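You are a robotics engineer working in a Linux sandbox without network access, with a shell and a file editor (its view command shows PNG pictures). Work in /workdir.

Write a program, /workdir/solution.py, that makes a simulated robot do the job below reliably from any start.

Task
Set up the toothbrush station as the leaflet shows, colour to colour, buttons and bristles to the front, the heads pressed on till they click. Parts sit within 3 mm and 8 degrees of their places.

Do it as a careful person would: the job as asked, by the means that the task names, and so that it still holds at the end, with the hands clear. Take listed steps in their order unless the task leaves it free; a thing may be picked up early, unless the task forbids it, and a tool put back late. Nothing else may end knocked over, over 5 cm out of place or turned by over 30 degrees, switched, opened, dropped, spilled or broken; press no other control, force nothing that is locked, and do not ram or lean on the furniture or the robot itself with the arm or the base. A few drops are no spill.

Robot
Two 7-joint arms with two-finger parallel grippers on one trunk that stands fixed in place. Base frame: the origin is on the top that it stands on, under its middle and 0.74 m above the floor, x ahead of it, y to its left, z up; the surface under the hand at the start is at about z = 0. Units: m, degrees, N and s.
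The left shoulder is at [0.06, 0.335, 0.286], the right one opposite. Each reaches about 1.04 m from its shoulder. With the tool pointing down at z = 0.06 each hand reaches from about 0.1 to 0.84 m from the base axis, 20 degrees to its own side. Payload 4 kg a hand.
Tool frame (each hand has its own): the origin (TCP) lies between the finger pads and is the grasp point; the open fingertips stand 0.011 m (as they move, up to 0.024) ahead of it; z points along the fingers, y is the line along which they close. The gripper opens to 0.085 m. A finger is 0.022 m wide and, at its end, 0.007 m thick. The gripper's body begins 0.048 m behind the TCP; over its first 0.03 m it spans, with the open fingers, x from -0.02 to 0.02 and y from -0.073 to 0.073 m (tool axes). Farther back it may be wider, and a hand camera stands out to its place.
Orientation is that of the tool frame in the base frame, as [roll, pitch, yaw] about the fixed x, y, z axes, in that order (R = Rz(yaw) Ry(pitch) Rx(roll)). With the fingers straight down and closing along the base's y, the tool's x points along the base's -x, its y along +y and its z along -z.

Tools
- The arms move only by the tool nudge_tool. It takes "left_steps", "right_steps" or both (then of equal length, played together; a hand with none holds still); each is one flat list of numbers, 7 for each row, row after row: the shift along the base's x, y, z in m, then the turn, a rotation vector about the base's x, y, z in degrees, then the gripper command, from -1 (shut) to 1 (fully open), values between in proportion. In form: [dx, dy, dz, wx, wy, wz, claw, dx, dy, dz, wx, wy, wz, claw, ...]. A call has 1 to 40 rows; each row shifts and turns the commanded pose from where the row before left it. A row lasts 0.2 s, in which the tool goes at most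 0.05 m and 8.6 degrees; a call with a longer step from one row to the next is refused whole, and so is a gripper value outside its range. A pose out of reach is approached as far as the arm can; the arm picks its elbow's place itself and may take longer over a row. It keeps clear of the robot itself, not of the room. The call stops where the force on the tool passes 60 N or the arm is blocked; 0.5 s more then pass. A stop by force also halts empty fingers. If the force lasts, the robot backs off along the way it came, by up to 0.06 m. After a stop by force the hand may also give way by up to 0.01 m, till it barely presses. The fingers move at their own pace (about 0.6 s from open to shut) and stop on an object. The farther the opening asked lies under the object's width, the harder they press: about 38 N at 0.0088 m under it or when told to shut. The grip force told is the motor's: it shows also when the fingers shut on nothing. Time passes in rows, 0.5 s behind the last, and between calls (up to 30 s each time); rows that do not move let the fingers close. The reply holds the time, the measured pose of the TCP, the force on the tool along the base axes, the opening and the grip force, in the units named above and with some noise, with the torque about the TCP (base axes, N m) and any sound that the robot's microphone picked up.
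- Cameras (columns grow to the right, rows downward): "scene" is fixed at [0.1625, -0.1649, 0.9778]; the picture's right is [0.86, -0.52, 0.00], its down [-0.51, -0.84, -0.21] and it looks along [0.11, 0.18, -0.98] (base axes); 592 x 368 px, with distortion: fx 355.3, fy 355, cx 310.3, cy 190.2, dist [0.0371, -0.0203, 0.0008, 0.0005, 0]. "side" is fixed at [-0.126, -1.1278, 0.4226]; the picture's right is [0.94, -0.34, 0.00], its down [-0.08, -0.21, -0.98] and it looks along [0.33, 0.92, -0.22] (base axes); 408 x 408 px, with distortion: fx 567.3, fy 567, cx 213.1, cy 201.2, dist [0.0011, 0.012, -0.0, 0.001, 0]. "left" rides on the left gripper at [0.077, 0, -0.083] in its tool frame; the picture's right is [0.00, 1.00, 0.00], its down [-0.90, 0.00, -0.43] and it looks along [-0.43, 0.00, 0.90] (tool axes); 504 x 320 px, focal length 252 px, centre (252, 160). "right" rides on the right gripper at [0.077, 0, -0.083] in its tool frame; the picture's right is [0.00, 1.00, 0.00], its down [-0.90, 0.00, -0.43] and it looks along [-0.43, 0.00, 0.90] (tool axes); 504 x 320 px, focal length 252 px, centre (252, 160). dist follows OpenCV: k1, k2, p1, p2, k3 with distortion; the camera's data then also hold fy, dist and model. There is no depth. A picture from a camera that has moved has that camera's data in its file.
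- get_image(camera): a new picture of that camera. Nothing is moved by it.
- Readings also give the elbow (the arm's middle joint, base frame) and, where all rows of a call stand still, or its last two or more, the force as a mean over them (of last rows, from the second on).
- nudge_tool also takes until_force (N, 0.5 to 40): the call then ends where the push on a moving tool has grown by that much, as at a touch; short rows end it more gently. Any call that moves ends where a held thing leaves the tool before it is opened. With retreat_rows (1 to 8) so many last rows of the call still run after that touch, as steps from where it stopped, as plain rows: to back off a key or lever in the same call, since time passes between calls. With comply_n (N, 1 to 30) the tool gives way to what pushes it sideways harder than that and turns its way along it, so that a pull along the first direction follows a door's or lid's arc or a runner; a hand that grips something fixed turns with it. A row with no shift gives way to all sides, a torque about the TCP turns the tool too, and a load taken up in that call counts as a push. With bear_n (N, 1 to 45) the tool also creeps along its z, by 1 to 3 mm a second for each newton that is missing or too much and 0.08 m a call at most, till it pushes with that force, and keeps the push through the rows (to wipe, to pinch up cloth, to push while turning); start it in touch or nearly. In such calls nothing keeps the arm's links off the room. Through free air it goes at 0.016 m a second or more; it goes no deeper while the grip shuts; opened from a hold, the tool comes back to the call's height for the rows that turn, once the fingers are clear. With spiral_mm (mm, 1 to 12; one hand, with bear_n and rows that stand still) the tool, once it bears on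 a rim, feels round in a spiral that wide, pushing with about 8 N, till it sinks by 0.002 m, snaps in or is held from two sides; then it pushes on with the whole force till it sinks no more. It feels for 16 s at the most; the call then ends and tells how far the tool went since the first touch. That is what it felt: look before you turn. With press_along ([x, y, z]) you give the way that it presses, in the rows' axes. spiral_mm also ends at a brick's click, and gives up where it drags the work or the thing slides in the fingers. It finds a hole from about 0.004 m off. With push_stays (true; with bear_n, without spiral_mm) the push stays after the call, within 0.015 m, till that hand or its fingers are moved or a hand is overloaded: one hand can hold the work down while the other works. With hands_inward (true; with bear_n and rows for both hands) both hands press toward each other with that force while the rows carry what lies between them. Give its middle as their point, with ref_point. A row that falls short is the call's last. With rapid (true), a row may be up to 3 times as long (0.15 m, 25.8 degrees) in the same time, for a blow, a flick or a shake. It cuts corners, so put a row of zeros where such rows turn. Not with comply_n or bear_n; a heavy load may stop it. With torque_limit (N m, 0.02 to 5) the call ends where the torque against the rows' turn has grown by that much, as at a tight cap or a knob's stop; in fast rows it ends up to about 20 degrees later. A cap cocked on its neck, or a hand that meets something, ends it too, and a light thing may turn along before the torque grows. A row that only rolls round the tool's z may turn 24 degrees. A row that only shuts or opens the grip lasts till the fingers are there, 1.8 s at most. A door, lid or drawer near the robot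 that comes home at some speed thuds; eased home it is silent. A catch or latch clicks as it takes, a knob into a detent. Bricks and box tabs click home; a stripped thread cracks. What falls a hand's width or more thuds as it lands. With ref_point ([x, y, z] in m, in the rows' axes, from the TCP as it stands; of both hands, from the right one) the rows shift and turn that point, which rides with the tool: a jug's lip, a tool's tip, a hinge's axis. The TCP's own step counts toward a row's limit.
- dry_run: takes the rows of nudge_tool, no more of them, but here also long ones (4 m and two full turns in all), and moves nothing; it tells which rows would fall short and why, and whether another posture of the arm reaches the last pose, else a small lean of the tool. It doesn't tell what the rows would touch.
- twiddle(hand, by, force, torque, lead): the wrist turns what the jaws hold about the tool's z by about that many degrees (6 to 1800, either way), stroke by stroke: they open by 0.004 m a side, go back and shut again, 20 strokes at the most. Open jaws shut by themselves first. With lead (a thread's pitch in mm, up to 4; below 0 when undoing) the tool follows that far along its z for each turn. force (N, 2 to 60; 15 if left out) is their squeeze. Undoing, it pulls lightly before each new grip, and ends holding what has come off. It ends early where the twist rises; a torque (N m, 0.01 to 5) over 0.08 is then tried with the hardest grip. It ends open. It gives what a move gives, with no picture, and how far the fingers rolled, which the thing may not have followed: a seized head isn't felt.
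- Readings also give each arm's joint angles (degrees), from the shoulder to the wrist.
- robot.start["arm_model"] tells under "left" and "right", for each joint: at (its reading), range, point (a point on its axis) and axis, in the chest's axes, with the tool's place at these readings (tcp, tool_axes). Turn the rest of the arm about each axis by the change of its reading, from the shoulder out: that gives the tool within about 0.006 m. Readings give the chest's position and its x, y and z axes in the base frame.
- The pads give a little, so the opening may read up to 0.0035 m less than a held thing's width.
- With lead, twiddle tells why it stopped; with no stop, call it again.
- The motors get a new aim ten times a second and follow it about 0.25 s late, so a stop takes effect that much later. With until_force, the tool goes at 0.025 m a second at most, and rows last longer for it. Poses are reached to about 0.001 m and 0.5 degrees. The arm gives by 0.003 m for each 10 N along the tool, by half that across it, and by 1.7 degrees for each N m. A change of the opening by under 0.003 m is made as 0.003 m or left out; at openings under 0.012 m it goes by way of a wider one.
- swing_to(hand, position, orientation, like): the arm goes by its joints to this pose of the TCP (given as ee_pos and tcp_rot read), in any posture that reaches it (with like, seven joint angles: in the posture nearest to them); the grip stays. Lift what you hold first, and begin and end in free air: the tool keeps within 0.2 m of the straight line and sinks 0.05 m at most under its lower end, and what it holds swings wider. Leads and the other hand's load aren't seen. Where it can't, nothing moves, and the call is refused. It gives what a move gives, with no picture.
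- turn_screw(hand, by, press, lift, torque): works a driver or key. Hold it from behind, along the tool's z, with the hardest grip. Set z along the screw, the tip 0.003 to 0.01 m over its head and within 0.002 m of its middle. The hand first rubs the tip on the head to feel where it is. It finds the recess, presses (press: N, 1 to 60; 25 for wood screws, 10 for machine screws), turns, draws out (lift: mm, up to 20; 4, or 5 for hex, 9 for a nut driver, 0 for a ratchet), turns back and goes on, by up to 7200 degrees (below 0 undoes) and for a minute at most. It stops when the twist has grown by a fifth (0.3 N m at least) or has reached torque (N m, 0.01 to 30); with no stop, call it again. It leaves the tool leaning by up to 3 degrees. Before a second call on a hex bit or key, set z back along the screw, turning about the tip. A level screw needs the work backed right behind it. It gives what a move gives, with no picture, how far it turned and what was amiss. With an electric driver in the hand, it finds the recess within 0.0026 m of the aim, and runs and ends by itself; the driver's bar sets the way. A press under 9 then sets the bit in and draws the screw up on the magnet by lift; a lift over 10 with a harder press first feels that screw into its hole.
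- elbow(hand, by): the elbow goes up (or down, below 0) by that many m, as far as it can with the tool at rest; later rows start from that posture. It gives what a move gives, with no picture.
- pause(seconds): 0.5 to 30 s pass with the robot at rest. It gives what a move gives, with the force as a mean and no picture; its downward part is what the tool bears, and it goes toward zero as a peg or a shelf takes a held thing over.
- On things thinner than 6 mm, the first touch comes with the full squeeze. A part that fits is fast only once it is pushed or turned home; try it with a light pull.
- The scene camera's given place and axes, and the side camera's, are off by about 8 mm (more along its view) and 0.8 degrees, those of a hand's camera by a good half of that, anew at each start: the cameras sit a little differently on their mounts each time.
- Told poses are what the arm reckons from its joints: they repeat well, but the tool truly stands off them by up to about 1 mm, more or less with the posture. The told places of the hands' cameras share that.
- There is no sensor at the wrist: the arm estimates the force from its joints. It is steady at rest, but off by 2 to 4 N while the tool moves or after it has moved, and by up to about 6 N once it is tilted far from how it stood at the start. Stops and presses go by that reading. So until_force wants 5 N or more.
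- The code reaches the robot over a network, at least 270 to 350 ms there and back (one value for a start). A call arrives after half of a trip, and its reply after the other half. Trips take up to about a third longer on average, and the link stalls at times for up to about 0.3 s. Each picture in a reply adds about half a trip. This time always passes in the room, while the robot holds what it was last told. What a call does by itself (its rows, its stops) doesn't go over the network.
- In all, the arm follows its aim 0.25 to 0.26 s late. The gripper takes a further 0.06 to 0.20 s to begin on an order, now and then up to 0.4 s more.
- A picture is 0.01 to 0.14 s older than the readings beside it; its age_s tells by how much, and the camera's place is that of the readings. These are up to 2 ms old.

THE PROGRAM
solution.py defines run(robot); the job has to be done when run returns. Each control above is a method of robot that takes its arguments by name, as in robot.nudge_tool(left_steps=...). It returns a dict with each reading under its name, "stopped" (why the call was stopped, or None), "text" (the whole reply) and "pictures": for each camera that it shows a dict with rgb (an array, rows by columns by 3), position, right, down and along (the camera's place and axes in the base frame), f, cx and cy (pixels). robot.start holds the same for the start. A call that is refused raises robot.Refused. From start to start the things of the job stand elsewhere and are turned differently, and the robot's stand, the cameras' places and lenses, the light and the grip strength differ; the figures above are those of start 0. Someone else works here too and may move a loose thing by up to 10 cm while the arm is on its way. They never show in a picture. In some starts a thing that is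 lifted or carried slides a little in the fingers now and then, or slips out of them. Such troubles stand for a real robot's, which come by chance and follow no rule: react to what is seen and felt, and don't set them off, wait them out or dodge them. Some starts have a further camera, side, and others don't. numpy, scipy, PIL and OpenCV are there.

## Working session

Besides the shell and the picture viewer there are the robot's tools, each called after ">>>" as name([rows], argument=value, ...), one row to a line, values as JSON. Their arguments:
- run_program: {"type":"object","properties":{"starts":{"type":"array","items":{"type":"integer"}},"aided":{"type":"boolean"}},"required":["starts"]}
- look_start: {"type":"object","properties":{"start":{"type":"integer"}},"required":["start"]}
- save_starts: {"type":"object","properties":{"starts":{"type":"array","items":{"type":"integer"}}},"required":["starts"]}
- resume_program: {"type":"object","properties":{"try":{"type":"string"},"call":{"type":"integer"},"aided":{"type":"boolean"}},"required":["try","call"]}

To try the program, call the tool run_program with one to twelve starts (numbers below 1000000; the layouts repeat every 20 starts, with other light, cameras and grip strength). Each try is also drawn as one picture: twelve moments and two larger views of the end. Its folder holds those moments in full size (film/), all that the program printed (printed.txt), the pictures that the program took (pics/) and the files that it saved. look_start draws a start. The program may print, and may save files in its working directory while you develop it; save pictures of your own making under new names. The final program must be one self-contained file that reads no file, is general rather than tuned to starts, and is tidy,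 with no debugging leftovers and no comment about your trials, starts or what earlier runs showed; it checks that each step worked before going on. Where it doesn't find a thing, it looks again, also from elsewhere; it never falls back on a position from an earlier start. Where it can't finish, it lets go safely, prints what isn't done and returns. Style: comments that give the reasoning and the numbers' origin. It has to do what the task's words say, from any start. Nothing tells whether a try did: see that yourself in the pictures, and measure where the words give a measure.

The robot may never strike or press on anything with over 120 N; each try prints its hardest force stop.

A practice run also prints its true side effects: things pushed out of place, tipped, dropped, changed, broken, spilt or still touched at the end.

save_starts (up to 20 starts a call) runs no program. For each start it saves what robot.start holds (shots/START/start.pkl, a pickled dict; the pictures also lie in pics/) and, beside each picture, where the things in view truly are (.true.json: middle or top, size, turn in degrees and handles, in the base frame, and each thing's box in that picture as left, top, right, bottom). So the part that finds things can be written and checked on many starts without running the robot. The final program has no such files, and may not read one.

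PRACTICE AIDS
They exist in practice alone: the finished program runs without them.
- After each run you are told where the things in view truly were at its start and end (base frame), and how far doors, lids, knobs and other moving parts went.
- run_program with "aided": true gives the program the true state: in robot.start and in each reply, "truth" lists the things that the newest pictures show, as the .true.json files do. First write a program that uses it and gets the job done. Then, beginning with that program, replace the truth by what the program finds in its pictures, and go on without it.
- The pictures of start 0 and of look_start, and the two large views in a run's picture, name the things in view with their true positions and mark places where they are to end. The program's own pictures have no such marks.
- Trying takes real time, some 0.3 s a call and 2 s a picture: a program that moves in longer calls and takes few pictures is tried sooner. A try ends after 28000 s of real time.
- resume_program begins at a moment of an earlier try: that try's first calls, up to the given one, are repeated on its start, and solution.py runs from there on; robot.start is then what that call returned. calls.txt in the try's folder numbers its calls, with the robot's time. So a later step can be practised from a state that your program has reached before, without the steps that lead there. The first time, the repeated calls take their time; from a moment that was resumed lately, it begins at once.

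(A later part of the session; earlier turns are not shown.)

```bash
cd /workdir && cat src/d_parts.py
```

```text
# ---------------------------------------------------------------------------------------------
# The parts.  Their frames: origin in the middle, z up as they finally stand, -x to the front.
# ---------------------------------------------------------------------------------------------
class Piece:
    """A column with rounded-rectangle sections (z, x of the middle, flat x, flat y, radius)."""

    def __init__(self, colour, sections, samples=6, ends=(-1, 1)):
        self.colour, self.ends, self.sections = colour, ends, np.array(sections, float)
        low, high = self.sections[[0, -1], 0]
        self.sides = self.at(low + (high - low) * (np.arange(samples) + 0.5) / samples)
        around = np.linspace(0, 2 * np.pi, 36, endpoint=False)[:, None]
        self.hull = self.rim(self.sections, around[::3]).reshape(-1, 3)
        dense = self.at(np.linspace(low, high, int((high - low) / 0.002) + 2))
        filled = np.vstack([dense] + [self.sections[[0, -1]] * [1, 1, k, k, k] for k in (0.2, 0.5, 0.75)])
        self.skin = self.rim(filled, around).reshape(-1, 3)

    def at(self, heights):
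        return np.stack([np.interp(heights, self.sections[:, 0], column) for column in self.sections.T], axis=-1)

    @staticmethod
    def rim(sections, angles):
        """The points of these sections where the surface faces these azimuths."""
        z, x, flat_x, flat_y, radius = sections.T
        cos, sin = np.cos(angles), np.sin(angles)
        return np.stack(np.broadcast_arrays(x + flat_x * np.tanh(4 * cos) + radius * cos,
                                            flat_y * np.tanh(4 * sin) + radius * sin, z), axis=-1)

    def outline(self, eyes):
        """The outline seen from each eye (part frame): its points and their outward directions."""
        x, y, z = (eyes - [self.sides[0, 1], 0, 0]).T[..., None]
        facing = np.arctan2(y, x)
        half = np.arccos(np.minimum(1, self.sides[:, 4].mean() / np.hypot(x, y)))
        arc, count = np.linspace(-0.85, 0.85, 7), len(self.sides)
        angles = [np.repeat(facing + half, count, axis=1), np.repeat(facing - half, count, axis=1)]
        sections, lengthwise = [self.sides, self.sides], [np.zeros(2 * count)]
        for end in self.ends:  # of an end that faces the eye the far rim is the outline, else the near
            section = self.sections[-1 if end > 0 else 0]
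            angles.append(np.where(end * (z - section[0]) > 0, facing + np.pi + (np.pi - half) * arc,
                                   facing + half * arc))
            sections.append(np.tile(section, (len(arc), 1)))
            lengthwise.append(np.full(len(arc), 0.7 * end))
        angles, lengthwise = np.hstack(angles), np.concatenate(lengthwise)
        radial = np.sqrt(1 - lengthwise ** 2)
        outward = np.stack(np.broadcast_arrays(radial * np.cos(angles), radial * np.sin(angles), lengthwise), axis=-1)
        return self.rim(np.vstack(sections), angles), outward


def rod(colour, low, high, radius, samples=2):
    return Piece(colour, [(low, 0, 0, 0, radius), (high, 0, 0, 0, radius)], samples)


def stretch(low, high):
    return np.outer(np.arange(low + 0.0005, high, 0.001), UP)


class Hold:
    """Where the pads may take a part: a line of points 1 mm apart, and the part's width there.  The
    centres lie along the z of the axes, the azimuths are those of the jaws about it (0: closing along
    y).  Only a final hold fixes the part in the fingers well enough to put it in its place."""

    def __init__(self, line, width, centres, azimuths=range(0, 360, 15), cost=0.0, final=True, axes=np.eye(3)):
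        self.line, self.width, self.centres, self.azimuths = line, width, centres, azimuths
        self.cost, self.final, self.axes = cost, final, axes


def endwise(radius, length, cost):
    """A hold by both end faces, within this radius of the axis."""
    circle = turn_z(np.arange(0, 360, 8)) @ [radius, 0, 0]
    return Hold(circle, length, (0,), (0, 180), cost, final=False, axes=turn([90, 0, 0]))


class Part:
    """A kind of part tells:
    marks      which way round it is: (colour, points, weight, the side they show from or None)
    clue       what gives it away if its own colour is a common one: (colour, points)
    entry      how far it sinks from the first rim that it can meet to its seat
    slack      how far over its seat it may be let go; proud: how far over it it rests till it is pressed
    most_lean  how far the tool may lean while it puts the part there
    bites      how far the fingertips may reach past a hold's centre; shifts: the same across the pads
    grip       how much of its axis the pads should cover; keep_off: the stretch that they must not
    """
    marks, shifts, slack, proud = (), (0,), 0.0, 0.0
    clue = keep_off = stand = rests_on = None
    round = reversible = socketed = False

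    def __init__(self, name, pieces):
        self.name, self.pieces = name, pieces
        self.skin = np.vstack([piece.skin for piece in pieces])
        self.hull = np.vstack([piece.hull for piece in pieces])
        self.pose, self.seat = None, None  # None while it is lost; its place in the station's frame
        self.last_seen, self.views = np.array([0.25, 0.0, 0.0]), []
        self.on_shaft = False  # whether it may be on its shaft
        self.pressed, self.done, self.tries, self.bad_picks = False, False, 0, []

    def solids(self):
        return [carry(self.pose, piece.hull) for piece in self.pieces]

    def underside(self, poses):
        """How far the lowest point lies under the middle."""
        return -np.min(poses[..., 2, :3] @ self.hull.T, axis=-1)


class Handle(Part):
    socketed = True
    entry, most_lean, bites, grip = 0.016, 20, (0.012, 0.007), 0.015
    keep_off = stretch(0, 0.02)  # the button must not be pressed
    holds = [Hold(stretch(-0.06, 0.046), 0.027, (0.042, 0.039, -0.015, -0.03, -0.045), (0, 180)),
             Hold(stretch(-0.06, 0.046), 0.023, (0.042, 0.039, -0.015, -0.03, -0.045), (90, 270), cost=0.6),
             Hold(stretch(-0.06, 0.046), 0.027, (0.039, -0.015, -0.04), cost=2.0, final=False)]
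    stand = box_corners((-0.018, 0.018), (-0.02, 0.02), [0.023])

    def __init__(self, colour):
        radii = (-0.075, 0.007), (-0.06, 0.0083), (0.04, 0.008), (0.0505, 0.0065)
        body = [(z, 0, 0.0032, 0.0052, radius) for z, radius in radii]
        super().__init__(colour + ' handle', [Piece(colour, body, 12), rod(None, 0.05, 0.075, 0.0025)])
        self.seat = np.array([0, SOCKETS[colour], SOCKET_FLOOR + 0.075])
        # The white button is 11 mm wide; points just in and just out of its sides tell the handle's turn.
        self.marks = [(colour, box_corners([-0.0115], sides, (0.004, 0.009, 0.014)), weight, (-1, 0, 0))
                      for sides, weight in (((-0.0047, 0, 0.0047), -0.5), ((-0.0064, 0.0064), 0.3))]


class Ring(Part):
    round = reversible = True
    entry, most_lean, bites, grip = 0.024, 55, (0.007, 0.004), 0.007
    shifts, slack = (0, -0.004, 0.004), 0.008
    holds = [Hold(stretch(-0.0045, 0.0045), 0.0185, (0,)),
             endwise(0.007, 0.009, cost=1.0)]  # when it stands on edge
    # The outline is nearly round from most sides; the hole's place in it tells the tilt.
    marks = [('hole', np.outer([0.003 * face], UP), 0.8, face * UP) for face in (-1, 1)]

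    def __init__(self, colour, handle):
        super().__init__(colour + ' ring', [rod(colour, -0.0045, 0.0045, 0.0095)])
        self.rests_on, self.seat = handle, handle.seat + (0.051 + 0.0045) * UP


class Head(Part):
    entry, proud, most_lean, bites, grip = 0.015, 0.009, 10, (0.008, 0.004), 0.012
    holds = [Hold(stretch(0.014, 0.034) - [0.003, 0, 0], 0.011, (0.022,), (0, 180)),  # flat sides, which square it up
             Hold(stretch(-0.034, -0.008), 0.0135, (-0.026, -0.02, -0.014), cost=0.3, final=False),
             endwise(0.0005, 0.07, cost=2.5)]
    clue = 'cyan', box_corners((-0.011, -0.008, -0.005), (-0.003, 0, 0.003), (0.017, 0.023, 0.029))  # the bristles
    marks = [(*clue, 0.2, None)]
    stand = box_corners((-0.005, 0.005), (-0.005, 0.005), [0.023])

    def __init__(self, handle, ring):
        stem = [(z, 0, 0, 0, r) for z, r in ((-0.035, 0.0072), (-0.014, 0.0072), (0, 0.006), (0.012, 0.004))]
        brush = [(z, -0.005, 0.006, 0.0035, 0.002) for z in (0.014, 0.034)]
        super().__init__('head for the ' + handle.name,
                         [Piece('pale', stem, 8, ends=(-1,)), Piece('pale', brush, 4, ends=(1,))])
        self.rests_on, self.seat = ring, ring.seat + (0.0045 + 0.035) * UP


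class Timer(Part):
    round = socketed = True
    entry, most_lean, bites, grip = 0.016, 65, (0.02, 0.012, 0.007), 0.007
    holds = [Hold(stretch(0.030, 0.038), 0.0235, (0.034,)),
             Hold(stretch(-0.038, -0.019), 0.0235, (-0.028,), cost=0.5, final=False),
             Hold(stretch(-0.019, 0.030), 0.0225, (0.02, 0.005), cost=1.5)]
    marks = [('cyan', np.outer((-0.016, -0.013, -0.010), UP), 0.1, None)]  # the sand

    def __init__(self):
        super().__init__('sand timer', [rod('yellow', -0.038, -0.019, 0.012, 3), rod('yellow', 0.030, 0.038, 0.012),
                                        rod(None, -0.019, 0.030, 0.011)])
        self.seat = np.array([0, TIMER_HOLE, SOCKET_FLOOR + 0.038])


# ---------------------------------------------------------------------------------------------
# The room as a height map
# ---------------------------------------------------------------------------------------------
TALL = 1.0  # what can't be passed over
TABLE_BACK = -0.1  # x of the table's edge behind the robot


class Relief:
    CELL, CORNER, SIZE = 0.002, np.array([-0.2, -0.8], np.float32), (550, 800)

    def __init__(self, heights=None):
        self.heights = np.zeros(self.SIZE, np.float32) if heights is None else heights
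        self.x, self.y = (self.CORNER[i] + self.CELL * np.arange(self.SIZE[i]) for i in (0, 1))

    def cells(self, points):
        index = ((points[..., :2] - self.CORNER) / self.CELL + 0.5).astype(np.int32)
        return np.clip(index[..., 0], 0, self.SIZE[0] - 1), np.clip(index[..., 1], 0, self.SIZE[1] - 1)

    def height(self, points):
        return self.heights[self.cells(points)]

    def gap(self, poses, points):
        """For each pose, the least height of these points over what stands under them."""
        if poses.ndim > 2 and poses[..., 0, 0].size > 500:  # in batches, to spare memory
            flat = poses.reshape(-1, 4, 4)
            return np.concatenate([self.gap(flat[i:i + 500], points)
                                   for i in range(0, len(flat), 500)]).reshape(poses.shape[:-2])
        world = carry(poses.astype(np.float32), points.astype(np.float32))
        return np.min(world[..., 2] - self.height(world), axis=-1)

    def within(self, corners):
        outline = cv2.convexHull(np.stack(self.cells(corners)[::-1], axis=-1))
        return cv2.fillConvexPoly(np.zeros(self.SIZE, np.uint8), outline, 1) > 0

    def add_block(self, corners):
        np.maximum(self.heights, self.within(corners) * np.float32(corners[:, 2].max()), out=self.heights)

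    def add_points(self, points):
        np.maximum.at(self.heights, self.cells(points), points[:, 2])

    def widened(self, margin):
        size = 2 * round(margin / self.CELL) + 1
        return Relief(cv2.dilate(self.heights, cv2.getStructuringElement(cv2.MORPH_ELLIPSE, (size, size))))


def pillar(x, y, radius, top):
    return rod(None, 0, top, radius * 1.03).hull + [x, y, 0]


class Scene:
    """What is known of the room.  The station stands loose on the board and may be shifted."""
    BOARD = box_corners((-0.13, 0.15), (-0.33, 0.33), [BOARD_TOP])
    STATION = box_corners((-0.045, 0.045), (-0.108, 0.108), [STATION_TOP])
    ROBOT = [pillar(0.06, 0.335, 0.048, TALL), pillar(0.06, -0.335, 0.048, TALL),  # the arms' feet
             pillar(0, 0, 0.052, 0.06), box_corners((-0.09, 0.073), (-0.032, 0.032), [0.105]),  # the mast's foot
             box_corners((-0.2, 0.025), (-0.025, 0.025), [TALL])]

    def __init__(self):
        self.handles = [Handle(colour) for colour in ('pink', 'orange', 'blue')]
        self.rings = [Ring(handle.pieces[0].colour, handle) for handle in self.handles]
        self.heads = [Head(handle, ring) for handle, ring in zip(self.handles, self.rings)]
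        self.timer = Timer()
        self.parts = self.handles + self.rings + self.heads + [self.timer]
        self.station = None  # x, y, yaw
        self.board = None  # its frame is the station's at the start
        self.stands = []  # the handles' holders and the heads' pegs
        self.leaflet, self.wall = None, None  # x of the leaflet's foot, y of the wall on the left

    @property
    def frame(self):
        return station_pose(*self.station)

    def set_station(self, station):
        if self.station is None:
            # The leaflet's foot stands at least 15 mm behind the board, the wall 0.26 m beside it.
            self.board, self.leaflet, self.wall = station_pose(*station), station[0] + 0.165, station[1] + 0.59
        else:
            shift = station_pose(*station) @ np.linalg.inv(self.frame)
            for part in self.parts:
                if part.pose is not None and self.ground().height(part.pose[:3, 3]) > BOARD_TOP + 0.001:
                    part.pose = shift @ part.pose
        self.station = np.array(station)

    def goal(self, part):
        return self.frame @ frame(part.seat)

    def ground(self):
        """What things can lie on."""
        relief = Relief()
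        relief.add_block(carry(self.board, self.BOARD))
        relief.add_block(carry(self.frame, self.STATION))
        return relief

    def relief(self, without=()):
        relief = self.ground()
        for block in self.ROBOT + self.stands:
            relief.add_block(block)
        x, y = relief.x, relief.y
        foot = np.full(len(y), self.leaflet)
        for part in self.parts:  # where a part has rolled beyond that, the leaflet stands farther back
            if part.pose is not None and part.pose[2, 3] < 0.02:
                beyond = carry(part.pose, part.hull)[:, 0].max() + 0.004
                foot = np.maximum(foot, beyond * (abs(y - part.pose[1, 3]) < 0.1))
        leaflet = np.clip((x[:, None] - foot) * 1.9, 0, 0.275)  # 0.265 m high, leaning back by 30 degrees
        relief.heights += leaflet * (abs(y - self.board[1, 3]) < 0.34)
        relief.heights[x > self.leaflet + 0.2] = relief.heights[:, y > self.wall] = TALL
        for part in self.parts:
            if part.pose is not None and part not in without:
                relief.add_points(carry(part.pose, part.skin))
        return relief

    def solids(self, without=()):
        return [solid for part in self.parts if part.pose is not None and part not in without
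                for solid in part.solids()]

    def lookalikes(self, colour):
        """The station's own marks of a colour: the socket's frame and the label in front."""
        if colour not in SOCKETS:
            return []
        x, y = FRAME_HALF
        strips = [box_corners(*ranges, [STATION_TOP]) for side in (-1, 1) for ranges in
                  (((side * x, side * (x - 0.004)), (-y, y)), ((-x, x), (side * y, side * (y - 0.004))))]
        label = box_corners([-0.045], (-0.012, 0.012), (0.012, 0.028))
        return [carry(self.frame, corners + [0, SOCKETS[colour], 0]) for corners in strips + [label]]


# ---------------------------------------------------------------------------------------------
# Finding a part's pose in pictures
# ---------------------------------------------------------------------------------------------
# Spreads of a pose search: shift (m) and turn along x, y, z, and the turn about the part's axis.
FREE = np.array([0.004, 0.004, 0.004, 8, 8, 8, 25])
LEVEL = np.array([0.001, 0.001, 0.001, 0, 0, 2, 10])
RESTING = np.array([0.0015, 0.0015, 0, 0, 0, 2, 10])
SHIFTED = np.array([0.0015, 0.0015, 0, 0, 0, 0, 0])
NEUTRAL = 0.3  # what a hidden bit of outline is worth
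CONVINCING = 0.5


class Finder:
    """Rates poses of a part: its colour should lie just inside of its outline, not just outside."""

    def __init__(self, scene, part, views):
        self.part, self.views, self.ground, self.goal = part, views, scene.ground(), scene.goal(part)
        self.random = np.random.default_rng(0)
        colours = {piece.colour for piece in part.pieces if piece.colour} | {mark[0] for mark in part.marks}
        others = scene.solids(without=[part])
        self.evidence = [{colour: view.evidence(colour, others + scene.lookalikes(colour)) for colour in colours}
                         for view in views]
        self.cover, self.others = scene.relief(without=scene.parts), scene.relief(without=[part])
        self.floor = Relief(cv2.erode(self.ground.heights, np.ones((5, 5))))  # no part lies deeper than this
        for y in [*SOCKETS.values(), TIMER_HOLE]:
            self.floor.heights[self.floor.within(carry(scene.frame, pillar(0, y, 0.02, 0)))] = SOCKET_FLOOR

    def rate(self, poses, band=0.0012):
        """Per pose: the score, the mean contrast along the visible outline (1 at best), and how
        much outline is visible (in whole views).  band is how far from the outline to look."""
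        score, contrast, visible = np.zeros((3, len(poses)))
        for view, evidence in zip(self.views, self.evidence):
            local = np.linalg.inv(view.camera()) @ poses
            eyes = -np.einsum('nij,ni->nj', local[:, :3, :3], local[:, :3, 3])
            width = np.maximum(band, 1.5 * local[:, 2, 3] / view.focal)[:, None, None]
            values = []
            for piece in (piece for piece in self.part.pieces if piece.colour):
                points, outward = piece.outline(eyes)
                inside, outside = (sample(evidence[piece.colour], view.pixels(carry(local, points + shift * outward)))
                                   for shift in (-width, width))
                world = carry(poses, points)
                cover = self.cover.height(world)
                sunk = (world[..., 2] < cover - 0.002) & (cover < 0.04) & self.part.socketed & (poses[:, 2:3, 2] > 0.9)
                values.append(np.where(sunk, np.nan, inside - outside))
            values = np.hstack(values)
            contrast += np.nansum(values, axis=1) / values.shape[1]
            visible += np.isfinite(values).mean(axis=1)
            for colour, points, weight, normal in self.part.marks:
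                agrees = np.nan_to_num(sample(evidence[colour], view.pixels(carry(local, points))) - 0.4).mean(axis=1)
                shows = 1 if normal is None else ramp(eyes @ normal / np.linalg.norm(eyes, axis=1), 0.15, 0.4)
                score += weight * agrees * shows
        buried = np.clip(-self.floor.gap(poses, self.part.hull) - 0.002, 0, None)
        score += contrast - NEUTRAL * visible - 100 * buried
        return score, contrast / (visible + 1e-9), visible

    def refine(self, pose, spread, band=0.0012, rounds=10, count=140):
        """Cross-entropy search: draw poses, and draw the next ones like the best of them."""
        def varied(changes):
            axes = turn(changes[:, 3:6]) @ pose[:3, :3] @ turn_z(changes[:, 6] * (not self.part.round))
            return frame(pose[:3, 3] + changes[:, :3], axes)

        mean, covariance = np.zeros(7), np.eye(7)
        for _ in range(rounds):
            draws = self.random.multivariate_normal(mean, covariance, count)
            best = draws[np.argsort(-self.rate(varied(draws * spread), band)[0])[:count // 7]]
            covariance = 0.25 * covariance + 0.75 * (best - mean).T @ (best - mean) / len(best)
            mean = best.mean(axis=0)
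        return varied(mean[None] * spread)[0]

    def best_of(self, poses, handicap=0.0):
        return poses[int(np.argmax(self.rate(np.array(poses))[0] - handicap))]

    def polish(self, pose):
        """Fit closely, trying the ways round that look alike, and prefer the pose in which the
        part would rest: upright or lying, and on the ground.  A tilt counts only if something
        props it; a ring's shows poorly, so it has to fit much better."""
        part = self.part
        pose = self.refine(pose, FREE * 0.5, 0.002, 6)
        turns = [0] if part.round else [0, 90, 180, 270]
        flips = [0] if part.reversible or pose[2, 2] > 0.9 else [0, 180]
        middle = -0.012 * isinstance(part, Handle) * UP  # of what is coloured
        ways = [pose @ frame(middle) @ frame(-turn([flip, 0, 0]) @ middle, turn([flip, 0, 0]) @ turn_z(spin))
                for flip in flips for spin in turns]
        pose = self.refine(self.best_of([self.refine(way, FREE * 0.4, 0.002, 4) for way in ways]), FREE * 0.2)
        if part.reversible and pose[2, 2] < 0:
            pose = pose @ frame([0, 0, 0], turn([180, 0, 0]))
        tilt = angle_between(pose[:3, 2], UP)
        ideal = 90 * round(tilt / 90)
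        around = part.skin[::3] + 0.004 * unit(part.skin[::3])
        propped = np.ptp(self.others.height(carry(pose, around))) > 0.004
        level = frame(pose[:3, 3], turn(unit(upright_turn(pose[:3, 2]) + 1e-9) * (ideal - tilt)) @ pose[:3, :3])
        spread = np.ones(7)
        if ideal == 90 and not part.round:  # on one of its faces, and tipped until both ends bear
            spin, spread[6] = np.degrees(np.arctan2(level[2, 1], level[2, 0])), 0
            tips = frame(level[:3, 3], turn(np.outer(spaced(-10, 10, 1), np.cross(UP, level[:3, 2]))) @ level[:3, :3])
            faces = [tips @ frame([0, 0, 0], turn_z(spin + face)) for face in turns]
            rests = [self.grounded(face[part.underside(face).argmin()]) for face in faces]
            level = self.best_of([self.refine(rest, RESTING * spread, 0.002, 4) for rest in rests])
        handicap = [np.inf if not propped and (ideal > 0 or tilt > 10) else 0.2 if part.reversible else 0.1, 0.07, 0]
        fits = [pose, self.refine(level, LEVEL * spread), self.refine(self.grounded(level), RESTING * spread)]
        return self.best_of(fits, np.array(handicap) * len(self.views))

    def grounded(self, pose):
        return raised(pose, -self.floor.gap(pose, self.part.hull))

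    def guesses(self, spots, count):
        """Random resting poses that put one of these spots (colour, points) on a blob of its colour."""
        part, random, poses = self.part, self.random, []
        for view, evidence in zip(self.views, self.evidence):
            for colour, points in spots:
                blobs = (np.nan_to_num(evidence[colour]) > 0.5).astype(np.uint8)
                labels = cv2.connectedComponents(blobs)[1]
                v, u = np.nonzero(blobs if colour == 'cyan' else cv2.erode(blobs, np.ones((2, 2), np.uint8)))
                rays = view.rays(np.c_[u, v])
                depth = cv2.distanceTransform(blobs, cv2.DIST_L2, 3)[v, u] ** 2  # the middles count most
                weight = depth / np.bincount(labels[v, u], depth)[labels[v, u]] ** 0.75
                weight *= self.cover.height(view.eye + rays * (0.03 - view.eye[2]) / rays[:, 2:]) < 0.3
                if weight.sum() == 0:
                    continue
                n = count // len(self.views) // len(spots)
                rays = rays[random.choice(len(rays), n, p=weight / weight.sum())]
                tilt = np.choose(random.choice(3, n, p=(0.25, 0.55, 0.2)), [0, 90, random.uniform(0, 110, n)])
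                axes = (turn_z(random.uniform(0, 360, n)) @ turn(np.outer(tilt, [0, 1, 0]))
                        @ turn_z(random.uniform(0, 360, n)))
                arm = np.einsum('nij,nj->ni', axes, points[random.integers(len(points), size=n)])
                over_ground = part.underside(axes) + arm[:, 2]
                ground = BOARD_TOP
                for _ in range(2):
                    place = view.eye + rays * ((ground + over_ground - view.eye[2]) / rays[:, 2])[:, None] - arm
                    ground = self.ground.height(place)
                poses.append(frame(place, axes)[(self.cover.height(place) < 0.06) & (rays[:, 2] < -0.3)])
        return np.concatenate(poses) if poses else np.zeros((0, 4, 4))

    def convincing(self, pose):
        """Whether the part shows well at this pose and could be at rest there, on the ground or on
        its shaft.  That rules out its picture on the leaflet."""
        part, place = self.part, pose[:3, 3]
        _, contrast, visible = self.rate(pose[None], 0.002)
        borne = self.ground.gap(pose, part.hull) < 0.004 or np.linalg.norm(place - self.goal[:3, 3]) < 0.015
        clue = 1.0 if part.clue is None else max(
            np.nan_to_num(sample(evidence[part.clue[0]], view.project(carry(pose[None], part.clue[1])))).mean()
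            for view, evidence in zip(self.views, self.evidence))
        # The clue may be turned away or bleached; a clear outline in two pictures makes up for it.
        revealed = clue > 0.2 or (visible[0] > 1.3 and contrast[0] + clue > 0.72)
        return (contrast[0] > CONVINCING and visible[0] > 0.7 and borne and revealed and
                place[0] > TABLE_BACK and self.cover.height(place) < 0.05)

    def gone(self, pose, enough=0.8):
        """Whether the pictures show enough of this place to tell that the part isn't there."""
        _, contrast, visible = self.rate(pose[None], 0.003)
        return contrast[0] < 0.3 and visible[0] > enough

    def find(self, starts):
        """The part's pose near one of these, or elsewhere if that fits clearly better; else None."""
        poses = [self.polish(self.refine(start, FREE * 0.7, 0.003, 5)) for start in starts]
        poses = [pose for pose in poses if self.convincing(pose)]
        other = self.search()
        if other is None or not poses:
            return self.best_of(poses) if poses else other
        return self.best_of(poses + [other], np.r_[np.zeros(len(poses)), 0.1 * len(self.views)])

    def search(self):
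        """The part's pose wherever these pictures show it, else None."""
        pose = self.search_from([self.part.clue]) if self.part.clue else None
        spots = [(piece.colour, piece.sides[:, [1, 2, 0]] * [1, 0, 1]) for piece in self.part.pieces if piece.colour]
        return self.search_from(spots) if pose is None else pose

    def search_from(self, spots):
        poses = self.guesses(spots, 8000)
        if len(poses) == 0:
            return None
        score, _, visible = self.rate(poses, 0.004)
        poses = poses[np.argsort(-(score + 0.2 * visible * (score > -0.2 * visible)))[:400]]
        starts = []
        while len(poses) and len(starts) < 8:
            starts.append(self.refine(poses[0], FREE, 0.003, 7, 100))
            alike = abs(poses[:, :3, 2] @ poses[0, :3, 2]) > 0.85
            poses = poses[~(alike & (np.linalg.norm(poses[:, :3, 3] - poses[0, :3, 3], axis=1) < 0.02))]
        starts = np.array(starts)[np.argsort(-self.rate(np.array(starts), 0.002)[0])[:3]]
        poses = [pose for pose in map(self.polish, starts) if self.convincing(pose)]
        return self.best_of(poses) if poses else None
```

```bash
cd /workdir && cat src/f_job.py
```

```text
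# ---------------------------------------------------------------------------------------------
# The job
# ---------------------------------------------------------------------------------------------
class Setback(Exception):
    """A step did not work.  The part is looked for anew and tried again."""


class Missed(Setback):
    """The fingers closed on nothing."""


class Job:
    MOST_TRIES = 12  # for each part; it takes two to four if nothing goes wrong

    def __init__(self, robot):
        self.hands = [Hand(robot, 'left'), Hand(robot, 'right')]
        self.scene = Scene()
        self.active = None  # the one hand that is away from its park

    # ----- getting about -----
    def use(self, hand):
        if hand is not self.active or (hand.load is None and hand.wound_up()):
            self.park()
        self.active = hand

    def park(self):
        hand = self.active
        if hand is not None:
            path = [hand.park] if self.scene.station is None else Room(self.scene, hand).route(hand, hand.park)
            if path is None or not hand.move(*path) or hand.wound_up():
                hand.swing_to_park()
        self.active = None

    def travel(self, hand, target, without=()):
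        self.use(hand)
        path = Room(self.scene, hand, without).route(hand, target)
        return path is not None and hand.move(*path)

    def back_off(self, part):
        """Straight up, until the fingers are over the part, or over anything if it is lost."""
        hand = self.active
        top = 0.2 if part.pose is None else carry(part.pose, part.hull)[:, 2].max()
        lowest = carry(hand.pose, finger_points(hand.jaws))[:, 2].min()
        hand.move(hand.over(hand.pose, max(0.0, top + 0.015 - lowest)), step=0.02)

    # ----- looking -----
    def calibrate(self, hand, guess, turns):
        """Seen from four sides, the station's frames tell its place and the camera's mount apart."""
        self.use(hand)
        bearing = np.degrees(np.arctan2(*(guess[:2] - hand.shoulder[:2])[::-1]))
        views = []
        for shift, distance, twist in zip((0.07, 0, -0.07, 0), (0.27, 0.29, 0.30, 0.29), turns):
            point = [guess[0], guess[1] + shift * hand.side, STATION_TOP]
            hand.move(looking_at(point, distance, yaw=180 + bearing + twist * hand.side))
            views.append(hand.picture())
        matches = [match_station(view, guess, 0.024, 0.001, (-4, -2, 0, 2, 4)) for view in views]
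        good = [(view, station) for view, (score, station) in zip(views, matches) if score > 0.5]
        if len(good) < 3:
            return None, views
        hand.white = np.median([station_white(*pair) for pair in good], axis=0)
        station, count = fit_station(*zip(*good), calibrate=True)
        return station if count > 150 else None, views  # of 108 edge points in each picture

    def survey(self, hand, x=0.25, lean=-15):
        """Two pictures from over all things, which together show this hand's half of the table."""
        self.use(hand)
        views = []
        for y in (0.28, 0.05):
            hand.move(looking_at([x, y * hand.side, 0], 0.43, lean_y=lean))
            views.append(hand.picture())
        return views

    def get_bearings(self):
        """Find the station, calibrate both cameras on it and find the parts; False without a station."""
        views, stations = [], []
        for hand in self.hands:
            hand.swing_to_park()
        for hand in self.hands[::-1]:
            for x, lean, turns in ((0.25, -15, (135, 45, -45, -135)), (0.35, -25, (110, 20, -70, -140)),
                                   (0.2, 0, (140, 70, -20, -110))):
                overview = self.survey(hand, x, lean)
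                guess = stations[0] if stations else max(
                    (match_station(view, np.array([0.3, 0, 0]), 0.2, 0.004, range(-30, 31, 6)) for view in overview),
                    key=lambda match: match[0])[1]
                station, close = self.calibrate(hand, guess, turns)
                if station is not None:
                    break
            else:
                return False
            stations.append(station)
            views += overview + close[::2]
            self.scene.set_station(np.mean(stations, axis=0))
            self.hands[0].wall = self.scene.wall
        for part in self.scene.parts:
            part.pose = Finder(self.scene, part, views).search()
            if part.stand is not None and part.pose is not None and part.pose[2, 2] > 0.95:
                self.scene.stands.append(part.stand + part.pose[:3, 3] * [1, 1, 0])
        return True

    def look(self, point, distance, taken, part=None):
        """Two pictures of a point, from other directions than those taken (which it adds to).  They are
        to show the part; without one they are taken from over all things, known or not."""
        spots, front, floor = point[None], None, 0.21
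        if part is not None:
            spots = carry(part.pose, np.outer(spaced(-0.5, 0.9, 0.3), UP) * part.hull[:, 2].max())
            front, floor = None if part.round else -part.pose[:3, 0], 0.0
        first = self.active if self.active and abs(point[1]) < 0.16 else self.hands[int(point[1] < 0)]
        views = []
        for hand in sorted(self.hands, key=lambda hand: hand is not first):
            for _ in range(2 - len(views)):
                room = Room(self.scene, hand, [part])
                seeing = room.viewpoints(point, distance, spots, taken, None if views else front, floor)
                if any(self.travel(hand, pose) for pose in seeing[:4]):
                    hand.set_jaws(FULL_OPENING)
                    views.append(hand.picture())
                    taken.append(unit(views[-1].eye - point))
        return views

    def look_closely(self, part, taken):
        """The part's pose in two close pictures of where it is thought to be, else None."""
        part.last_seen = part.pose[:3, 3]
        part.views = self.look(part.last_seen, 0.19 + 0.7 * part.hull[:, 2].max(), taken, part)
        return Finder(self.scene, part, part.views).find([part.pose]) if part.views else None

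    def notice_changes(self, views, but):
        """Other parts may have been moved; they are in the way where they are now."""
        for part in self.scene.parts:
            if part is not but and not part.done and not part.on_shaft:
                finder = Finder(self.scene, part, views)
                if part.pose is None or finder.gone(part.pose):
                    found = finder.search()
                    if found is not None and finder.rate(found[None])[2][0] > 1.3:  # it shows in both
                        part.pose = found

    def search(self, part, around):
        """Look for a lost part in ever wider circles, from over all things."""
        x, y = self.scene.station[:2]
        grid = [(x + dx, y + dy) for dx in (-0.08, 0.1, -0.17) for dy in (0.2, 0, -0.2, 0.4, -0.4)]
        taken = []
        for number, place in enumerate([around[:2]] * 2 + sorted(grid, key=lambda p: np.linalg.norm(p - around[:2]))):
            views = self.look(np.r_[place, 0.02], 0.33, taken if number < 2 else [])
            pose = Finder(self.scene, part, views).search() if views else None
            if pose is not None:
                return pose
        return None

    def locate(self, part):
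        """Bring the part's pose up to date; False if it is nowhere to be seen."""
        taken = []
        for _ in range(5):
            if part.pose is None:
                part.pose, taken = self.search(part, part.last_seen), []
            if part.pose is None:
                return False
            part.pose = self.look_closely(part, taken)
            self.notice_changes(part.views, but=part)
            centred = part.pose is not None and np.linalg.norm(part.pose[:3, 3] - part.last_seen) < 0.03
            if centred and len(part.views) > 1:
                return True
        return False

    def follow_station(self, view):
        """Measure the station again, with this hand in this posture: its errors then cancel."""
        scene, solids = self.scene, self.scene.solids()
        score, guess = match_station(view, scene.station, 0.006, 0.001, (-2, 0, 2), solids)
        if score < 0.25:
            far_score, far_guess = match_station(view, scene.station, 0.11, 0.003, range(-20, 21, 4), solids)
            if far_score > max(0.4, 2 * score):
                score, guess = match_station(view, far_guess, 0.004, 0.001, (-2, 0, 2), solids)
        if score > 0.1:
            station, count = fit_station([view], [guess], False, solids)
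            if count >= 25:
                scene.set_station(station)

    def review(self):
        """Look the station over: it may have been shifted, and what stood in it may be gone."""
        views = self.look(np.r_[self.scene.station[:2], 0.06], 0.36, [])
        for view in views:
            self.follow_station(view)
        for part in self.scene.parts:
            if part.done and part.socketed:
                part.done = not Finder(self.scene, part, views).gone(self.scene.goal(part))
            elif part.done and not part.rests_on.done:
                part.done, part.on_shaft = False, True

    # ----- judging -----
    def offset(self, part, pose):
        return np.linalg.inv(self.scene.goal(part)) @ pose

    def on_its_axis(self, part, pose):
        offset = self.offset(part, pose)
        return np.linalg.norm(offset[:2, 3]) < 0.005 and abs(offset[2, 3]) < 0.014 and offset[2, 2] > 0.98

    def in_place(self, part):
        """Socket, hole and shaft centre a part and a socket squares it, so what is left to see is that
        it is all the way down (to half a head's click) and faces the front."""
        offset = self.offset(part, part.pose)
        down, facing = offset[2, 3] < Head.proud / 2, part.round or offset[0, 0] > 0.93
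        return self.on_its_axis(part, part.pose) and down and facing

    # ----- handling -----
    def grasp(self, part, move):
        hand = move.hand
        self.use(hand)
        hand.set_jaws(move.opening)
        lowest = carry(move.pick, finger_points(move.opening))[:, 2].min()
        height = carry(part.pose, part.hull)[:, 2].max() + 0.02 - lowest
        if not self.travel(hand, hand.over(move.pick, height)):
            part.bad_picks.append(move.pick)
            raise Setback('the hand did not get over it')
        if not part.on_shaft:  # the last look is by the hand that takes it, as late as can be
            view = hand.picture()
            if Finder(self.scene, part, [view]).gone(part.pose, 0.3):
                part.bad_picks.append(move.pick)
                raise Setback('it is no longer where it was')
            pose = Finder(self.scene, part, part.views + [view] * 2).refine(part.pose, SHIFTED, rounds=6)
            part.pose, move.pick = pose, frame(pose[:3, 3] - part.pose[:3, 3]) @ move.pick
        touched = hand.feel(move.pick, 8, step=0.004)
        if touched and hand.miss(move.pick) < 0.003:  # the fingertips are on the ground
            move.pick = raised(move.pick, hand.pose[2, 3] - move.pick[2, 3] + 0.001)
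        elif touched:
            part.bad_picks.append(move.pick)
            raise Setback('the fingers met something on the way down')
        if not hand.trim(move.pick):
            part.bad_picks.append(move.pick)
            raise Setback('the arm fell short')
        hand.set_jaws(move.hold.width - 0.01)  # 9 mm under the width gives the full squeeze
        held = hand.holding()
        if not held or abs(hand.opening - move.hold.width) > (0.003 if move.final else 0.006):
            hand.set_jaws(move.opening)
            part.bad_picks.append(move.pick)
            raise Setback('it sat wrongly between the fingers') if held else Missed('the fingers closed on nothing')
        # The pads centre and square the part; in their plane it stays as it lay.
        error = np.linalg.inv(move.grip) @ np.linalg.inv(part.pose) @ hand.pose
        roll = Rotation.from_matrix(error[:3, :3]).as_rotvec(degrees=True)
        move.grip = move.grip @ frame(error[:3, 3] * [1, 0, 1], turn(roll * [0, 1, 0]))
        hand.load, hand.clicked = move.load, False

    def check_hold(self, part, move):
        """Keep the held part's pose up to date; a Setback if it has left the fingers."""
        hand = move.hand
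        part.pose = hand.pose @ np.linalg.inv(move.grip)
        part.last_seen = part.pose[:3, 3]
        if not hand.holding():
            over_seat = np.linalg.norm(self.offset(part, part.pose)[:2, 3]) < 0.012
            part.pose = raised(self.scene.goal(part), part.proud) if over_seat else None
            part.on_shaft, hand.load = over_seat and not part.socketed, None
            hand.set_jaws(move.release)
            raise Setback('it slipped out of the fingers')

    def release(self, part, move):
        part.pose = move.hand.pose @ np.linalg.inv(move.grip)
        move.hand.load = None
        move.hand.set_jaws(move.release)
        self.back_off(part)

    def carry_over(self, part, move):
        arrived = self.travel(move.hand, move.hand.over(move.rest @ move.grip, move.hover), without=[part])
        self.check_hold(part, move)
        return arrived

    def set_down(self, part, move):
        """Onto a free spot, until it is borne."""
        if self.carry_over(part, move):
            move.hand.feel(raised(move.rest @ move.grip, -0.008), 6, step=0.0015)
            self.check_hold(part, move)
            self.release(part, move)
            return True
        return False

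    def put_away(self, part, move, start):
        """Get rid of a part that can't go on: onto a free spot, else back, else just down."""
        rest, stop = Planner(self.scene, [move.hand], part).way_out(move)
        move.final = False
        for move.rest, move.stop in ([] if rest is None else [(rest, stop)]) + [(start, 0.0)]:
            if self.set_down(part, move):
                return
        move.hand.feel(raised(move.hand.pose, -0.3), 6, step=0.004)
        self.release(part, move)

    def aim(self, part, move):
        """Hold the part just over its seat, as the station is seen from there; False if it can't be."""
        hand, scene = move.hand, self.scene
        for _ in range(3):
            if not self.carry_over(part, move):
                return False
            before, relative = move.rest, np.linalg.inv(scene.frame) @ move.rest
            self.follow_station(hand.picture())
            move.rest = scene.frame @ relative
            if np.linalg.norm(move.rest[:3, 3] - before[:3, 3]) < 0.005:
                lower_end = np.linalg.inv(move.rest @ move.grip) @ raised(move.rest, -part.underside(move.rest))[:, 3]
                hand.trim(raised(move.rest @ move.grip, part.entry + 0.005), lower_end[:3])
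                self.check_hold(part, move)
                return True
        return False

    def insert(self, part, move):
        """Lower the part past the socket's rim or the shaft's tip; False if it would not go.  A spiral
        drags a handle along in its socket, so a shaft is first felt for by dabs round the aim.  Its hole
        has about 1 mm of play."""
        if not self.aim(part, move):
            return False
        hand, aimed = move.hand, move.rest
        rim = (aimed @ move.grip)[2, 3] + (part.entry + max(move.stop, part.proud)) / 2  # a higher touch is on the rim
        dabs = [] if part.socketed else 0.0017 * turn_z(np.arange(0, 360, 60))[:, 0]
        for shift in [np.zeros(3), *dabs]:
            move.rest = frame(shift) @ aimed
            if shift.any():
                hand.move(raised(hand.pose, 0.004), raised(move.rest @ move.grip, part.entry + 0.004))
            touched = hand.feel(raised(move.rest @ move.grip, -0.009), 7)
            self.check_hold(part, move)
            if not touched or hand.pose[2, 3] < rim:
                return touched
        hand.nudge([hand.pose] * 2, bear_n=10, spiral_mm=8, press_along=[0, 0, -1])
        self.check_hold(part, move)
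        return hand.pose[2, 3] < rim

    def press(self, part, move):
        """Press a head till it clicks.  That takes up to 45 N, under which the arm gives by up to 30 mm."""
        hand, under = move.hand, raised(move.rest @ move.grip, -0.035)
        if not hand.clicked and not hand.feel(under, 38):  # without a stop the push would stay on
            hand.nudge([frame(hand.pose[:3, 3] - under[:3, 3]) @ hand.pose])
        if not hand.clicked and hand.holding():
            hand.nudge([hand.pose] * 10, bear_n=45, press_along=[0, 0, -1])
        part.pressed = True

    def finish(self, part, move):
        """Let go of a part in its seat.  A ring that was held on its shaft is captive, and a head that
        clicked is home.  The rest get a look."""
        if isinstance(part, Head):
            self.press(part, move)
        self.release(part, move)
        part.pose = self.scene.goal(part)
        part.done = isinstance(part, Ring) or (isinstance(part, Head) and move.hand.clicked)
        part.on_shaft = not part.socketed

    def bring(self, part):
        """Take a part to its seat, or a step on the way there."""
        move, start = Planner(self.scene, self.hands, part).next_move(self.active), part.pose
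        if move is None:
            part.tries, part.bad_picks = part.tries + 2, []
            raise Setback('there is no room for the fingers')
        self.grasp(part, move)
        if not (self.insert if move.final else self.set_down)(part, move):
            part.bad_picks.append(move.pick)
            self.put_away(part, move, start)
            self.review()
            raise Setback('it did not get there')
        if move.final:
            self.finish(part, move)

    def try_shaft(self, part):
        """A ring hardly shows on a handle of its colour, nor a white head over the station, but the
        fingers feel them.  A head is never lifted from there, for it may take the handle along."""
        goal = self.scene.goal(part)
        part.pose = raised(goal, part.proud)
        seen = self.look_closely(part, []) if isinstance(part, Head) else None
        if seen is not None and self.on_its_axis(part, seen):
            yaw = np.degrees(np.arctan2(seen[1, 0], seen[0, 0]))
            part.pose = frame(np.r_[goal[:2, 3], seen[2, 3]], turn_z(yaw))
            part.done = part.pressed and self.in_place(part)
        if not part.done:
            move = Planner(self.scene, self.hands, part).direct(self.active)
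            if move is None:
                part.bad_picks = []
                raise Setback('there is no room for the fingers')
            try:
                self.grasp(part, move)
            except Missed:
                part.pose, part.on_shaft, part.pressed, part.last_seen = None, False, False, goal[:3, 3]
                raise
            if not part.round:  # bristles to the front
                move.hand.move(raised(move.rest @ move.grip, part.pose[2, 3] - goal[2, 3]))
            self.finish(part, move)

    def advance(self, part):
        """One look at a part and, unless it is in its place, one move."""
        if not part.on_shaft:
            if not self.locate(part):
                part.tries += 3  # the search has been long
                part.on_shaft = not part.socketed
                raise Setback('it was not to be seen')
            part.done = part.socketed and self.in_place(part)
            part.on_shaft = not part.socketed and self.on_its_axis(part, part.pose)
        if part.on_shaft:
            self.try_shaft(part)
        elif not part.done:
            self.bring(part)

    def next_part(self):
        """The first in the leaflet's order that can be worked on, or None."""
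        return next((part for part in self.scene.parts if not part.done and part.tries < self.MOST_TRIES
                     and (part.socketed or part.rests_on.done)), None)

    def run(self):
        """Returns what is not done."""
        if not self.get_bearings():
            return ['the station was not found']
        while self.next_part():
            for part in iter(self.next_part, None):
                part.tries += 1
                try:
                    self.advance(part)
                except Setback as setback:
                    print(f'{part.name}: {setback}')
                    if self.active is not None:
                        self.back_off(part)
            self.review()
        return [part.name for part in self.scene.parts if not part.done]


def run(robot):
    job = Job(robot)
    missing = job.run()
    job.park()
    print('Not done: ' + ', '.join(missing) if missing else 'The station is set up.')
```

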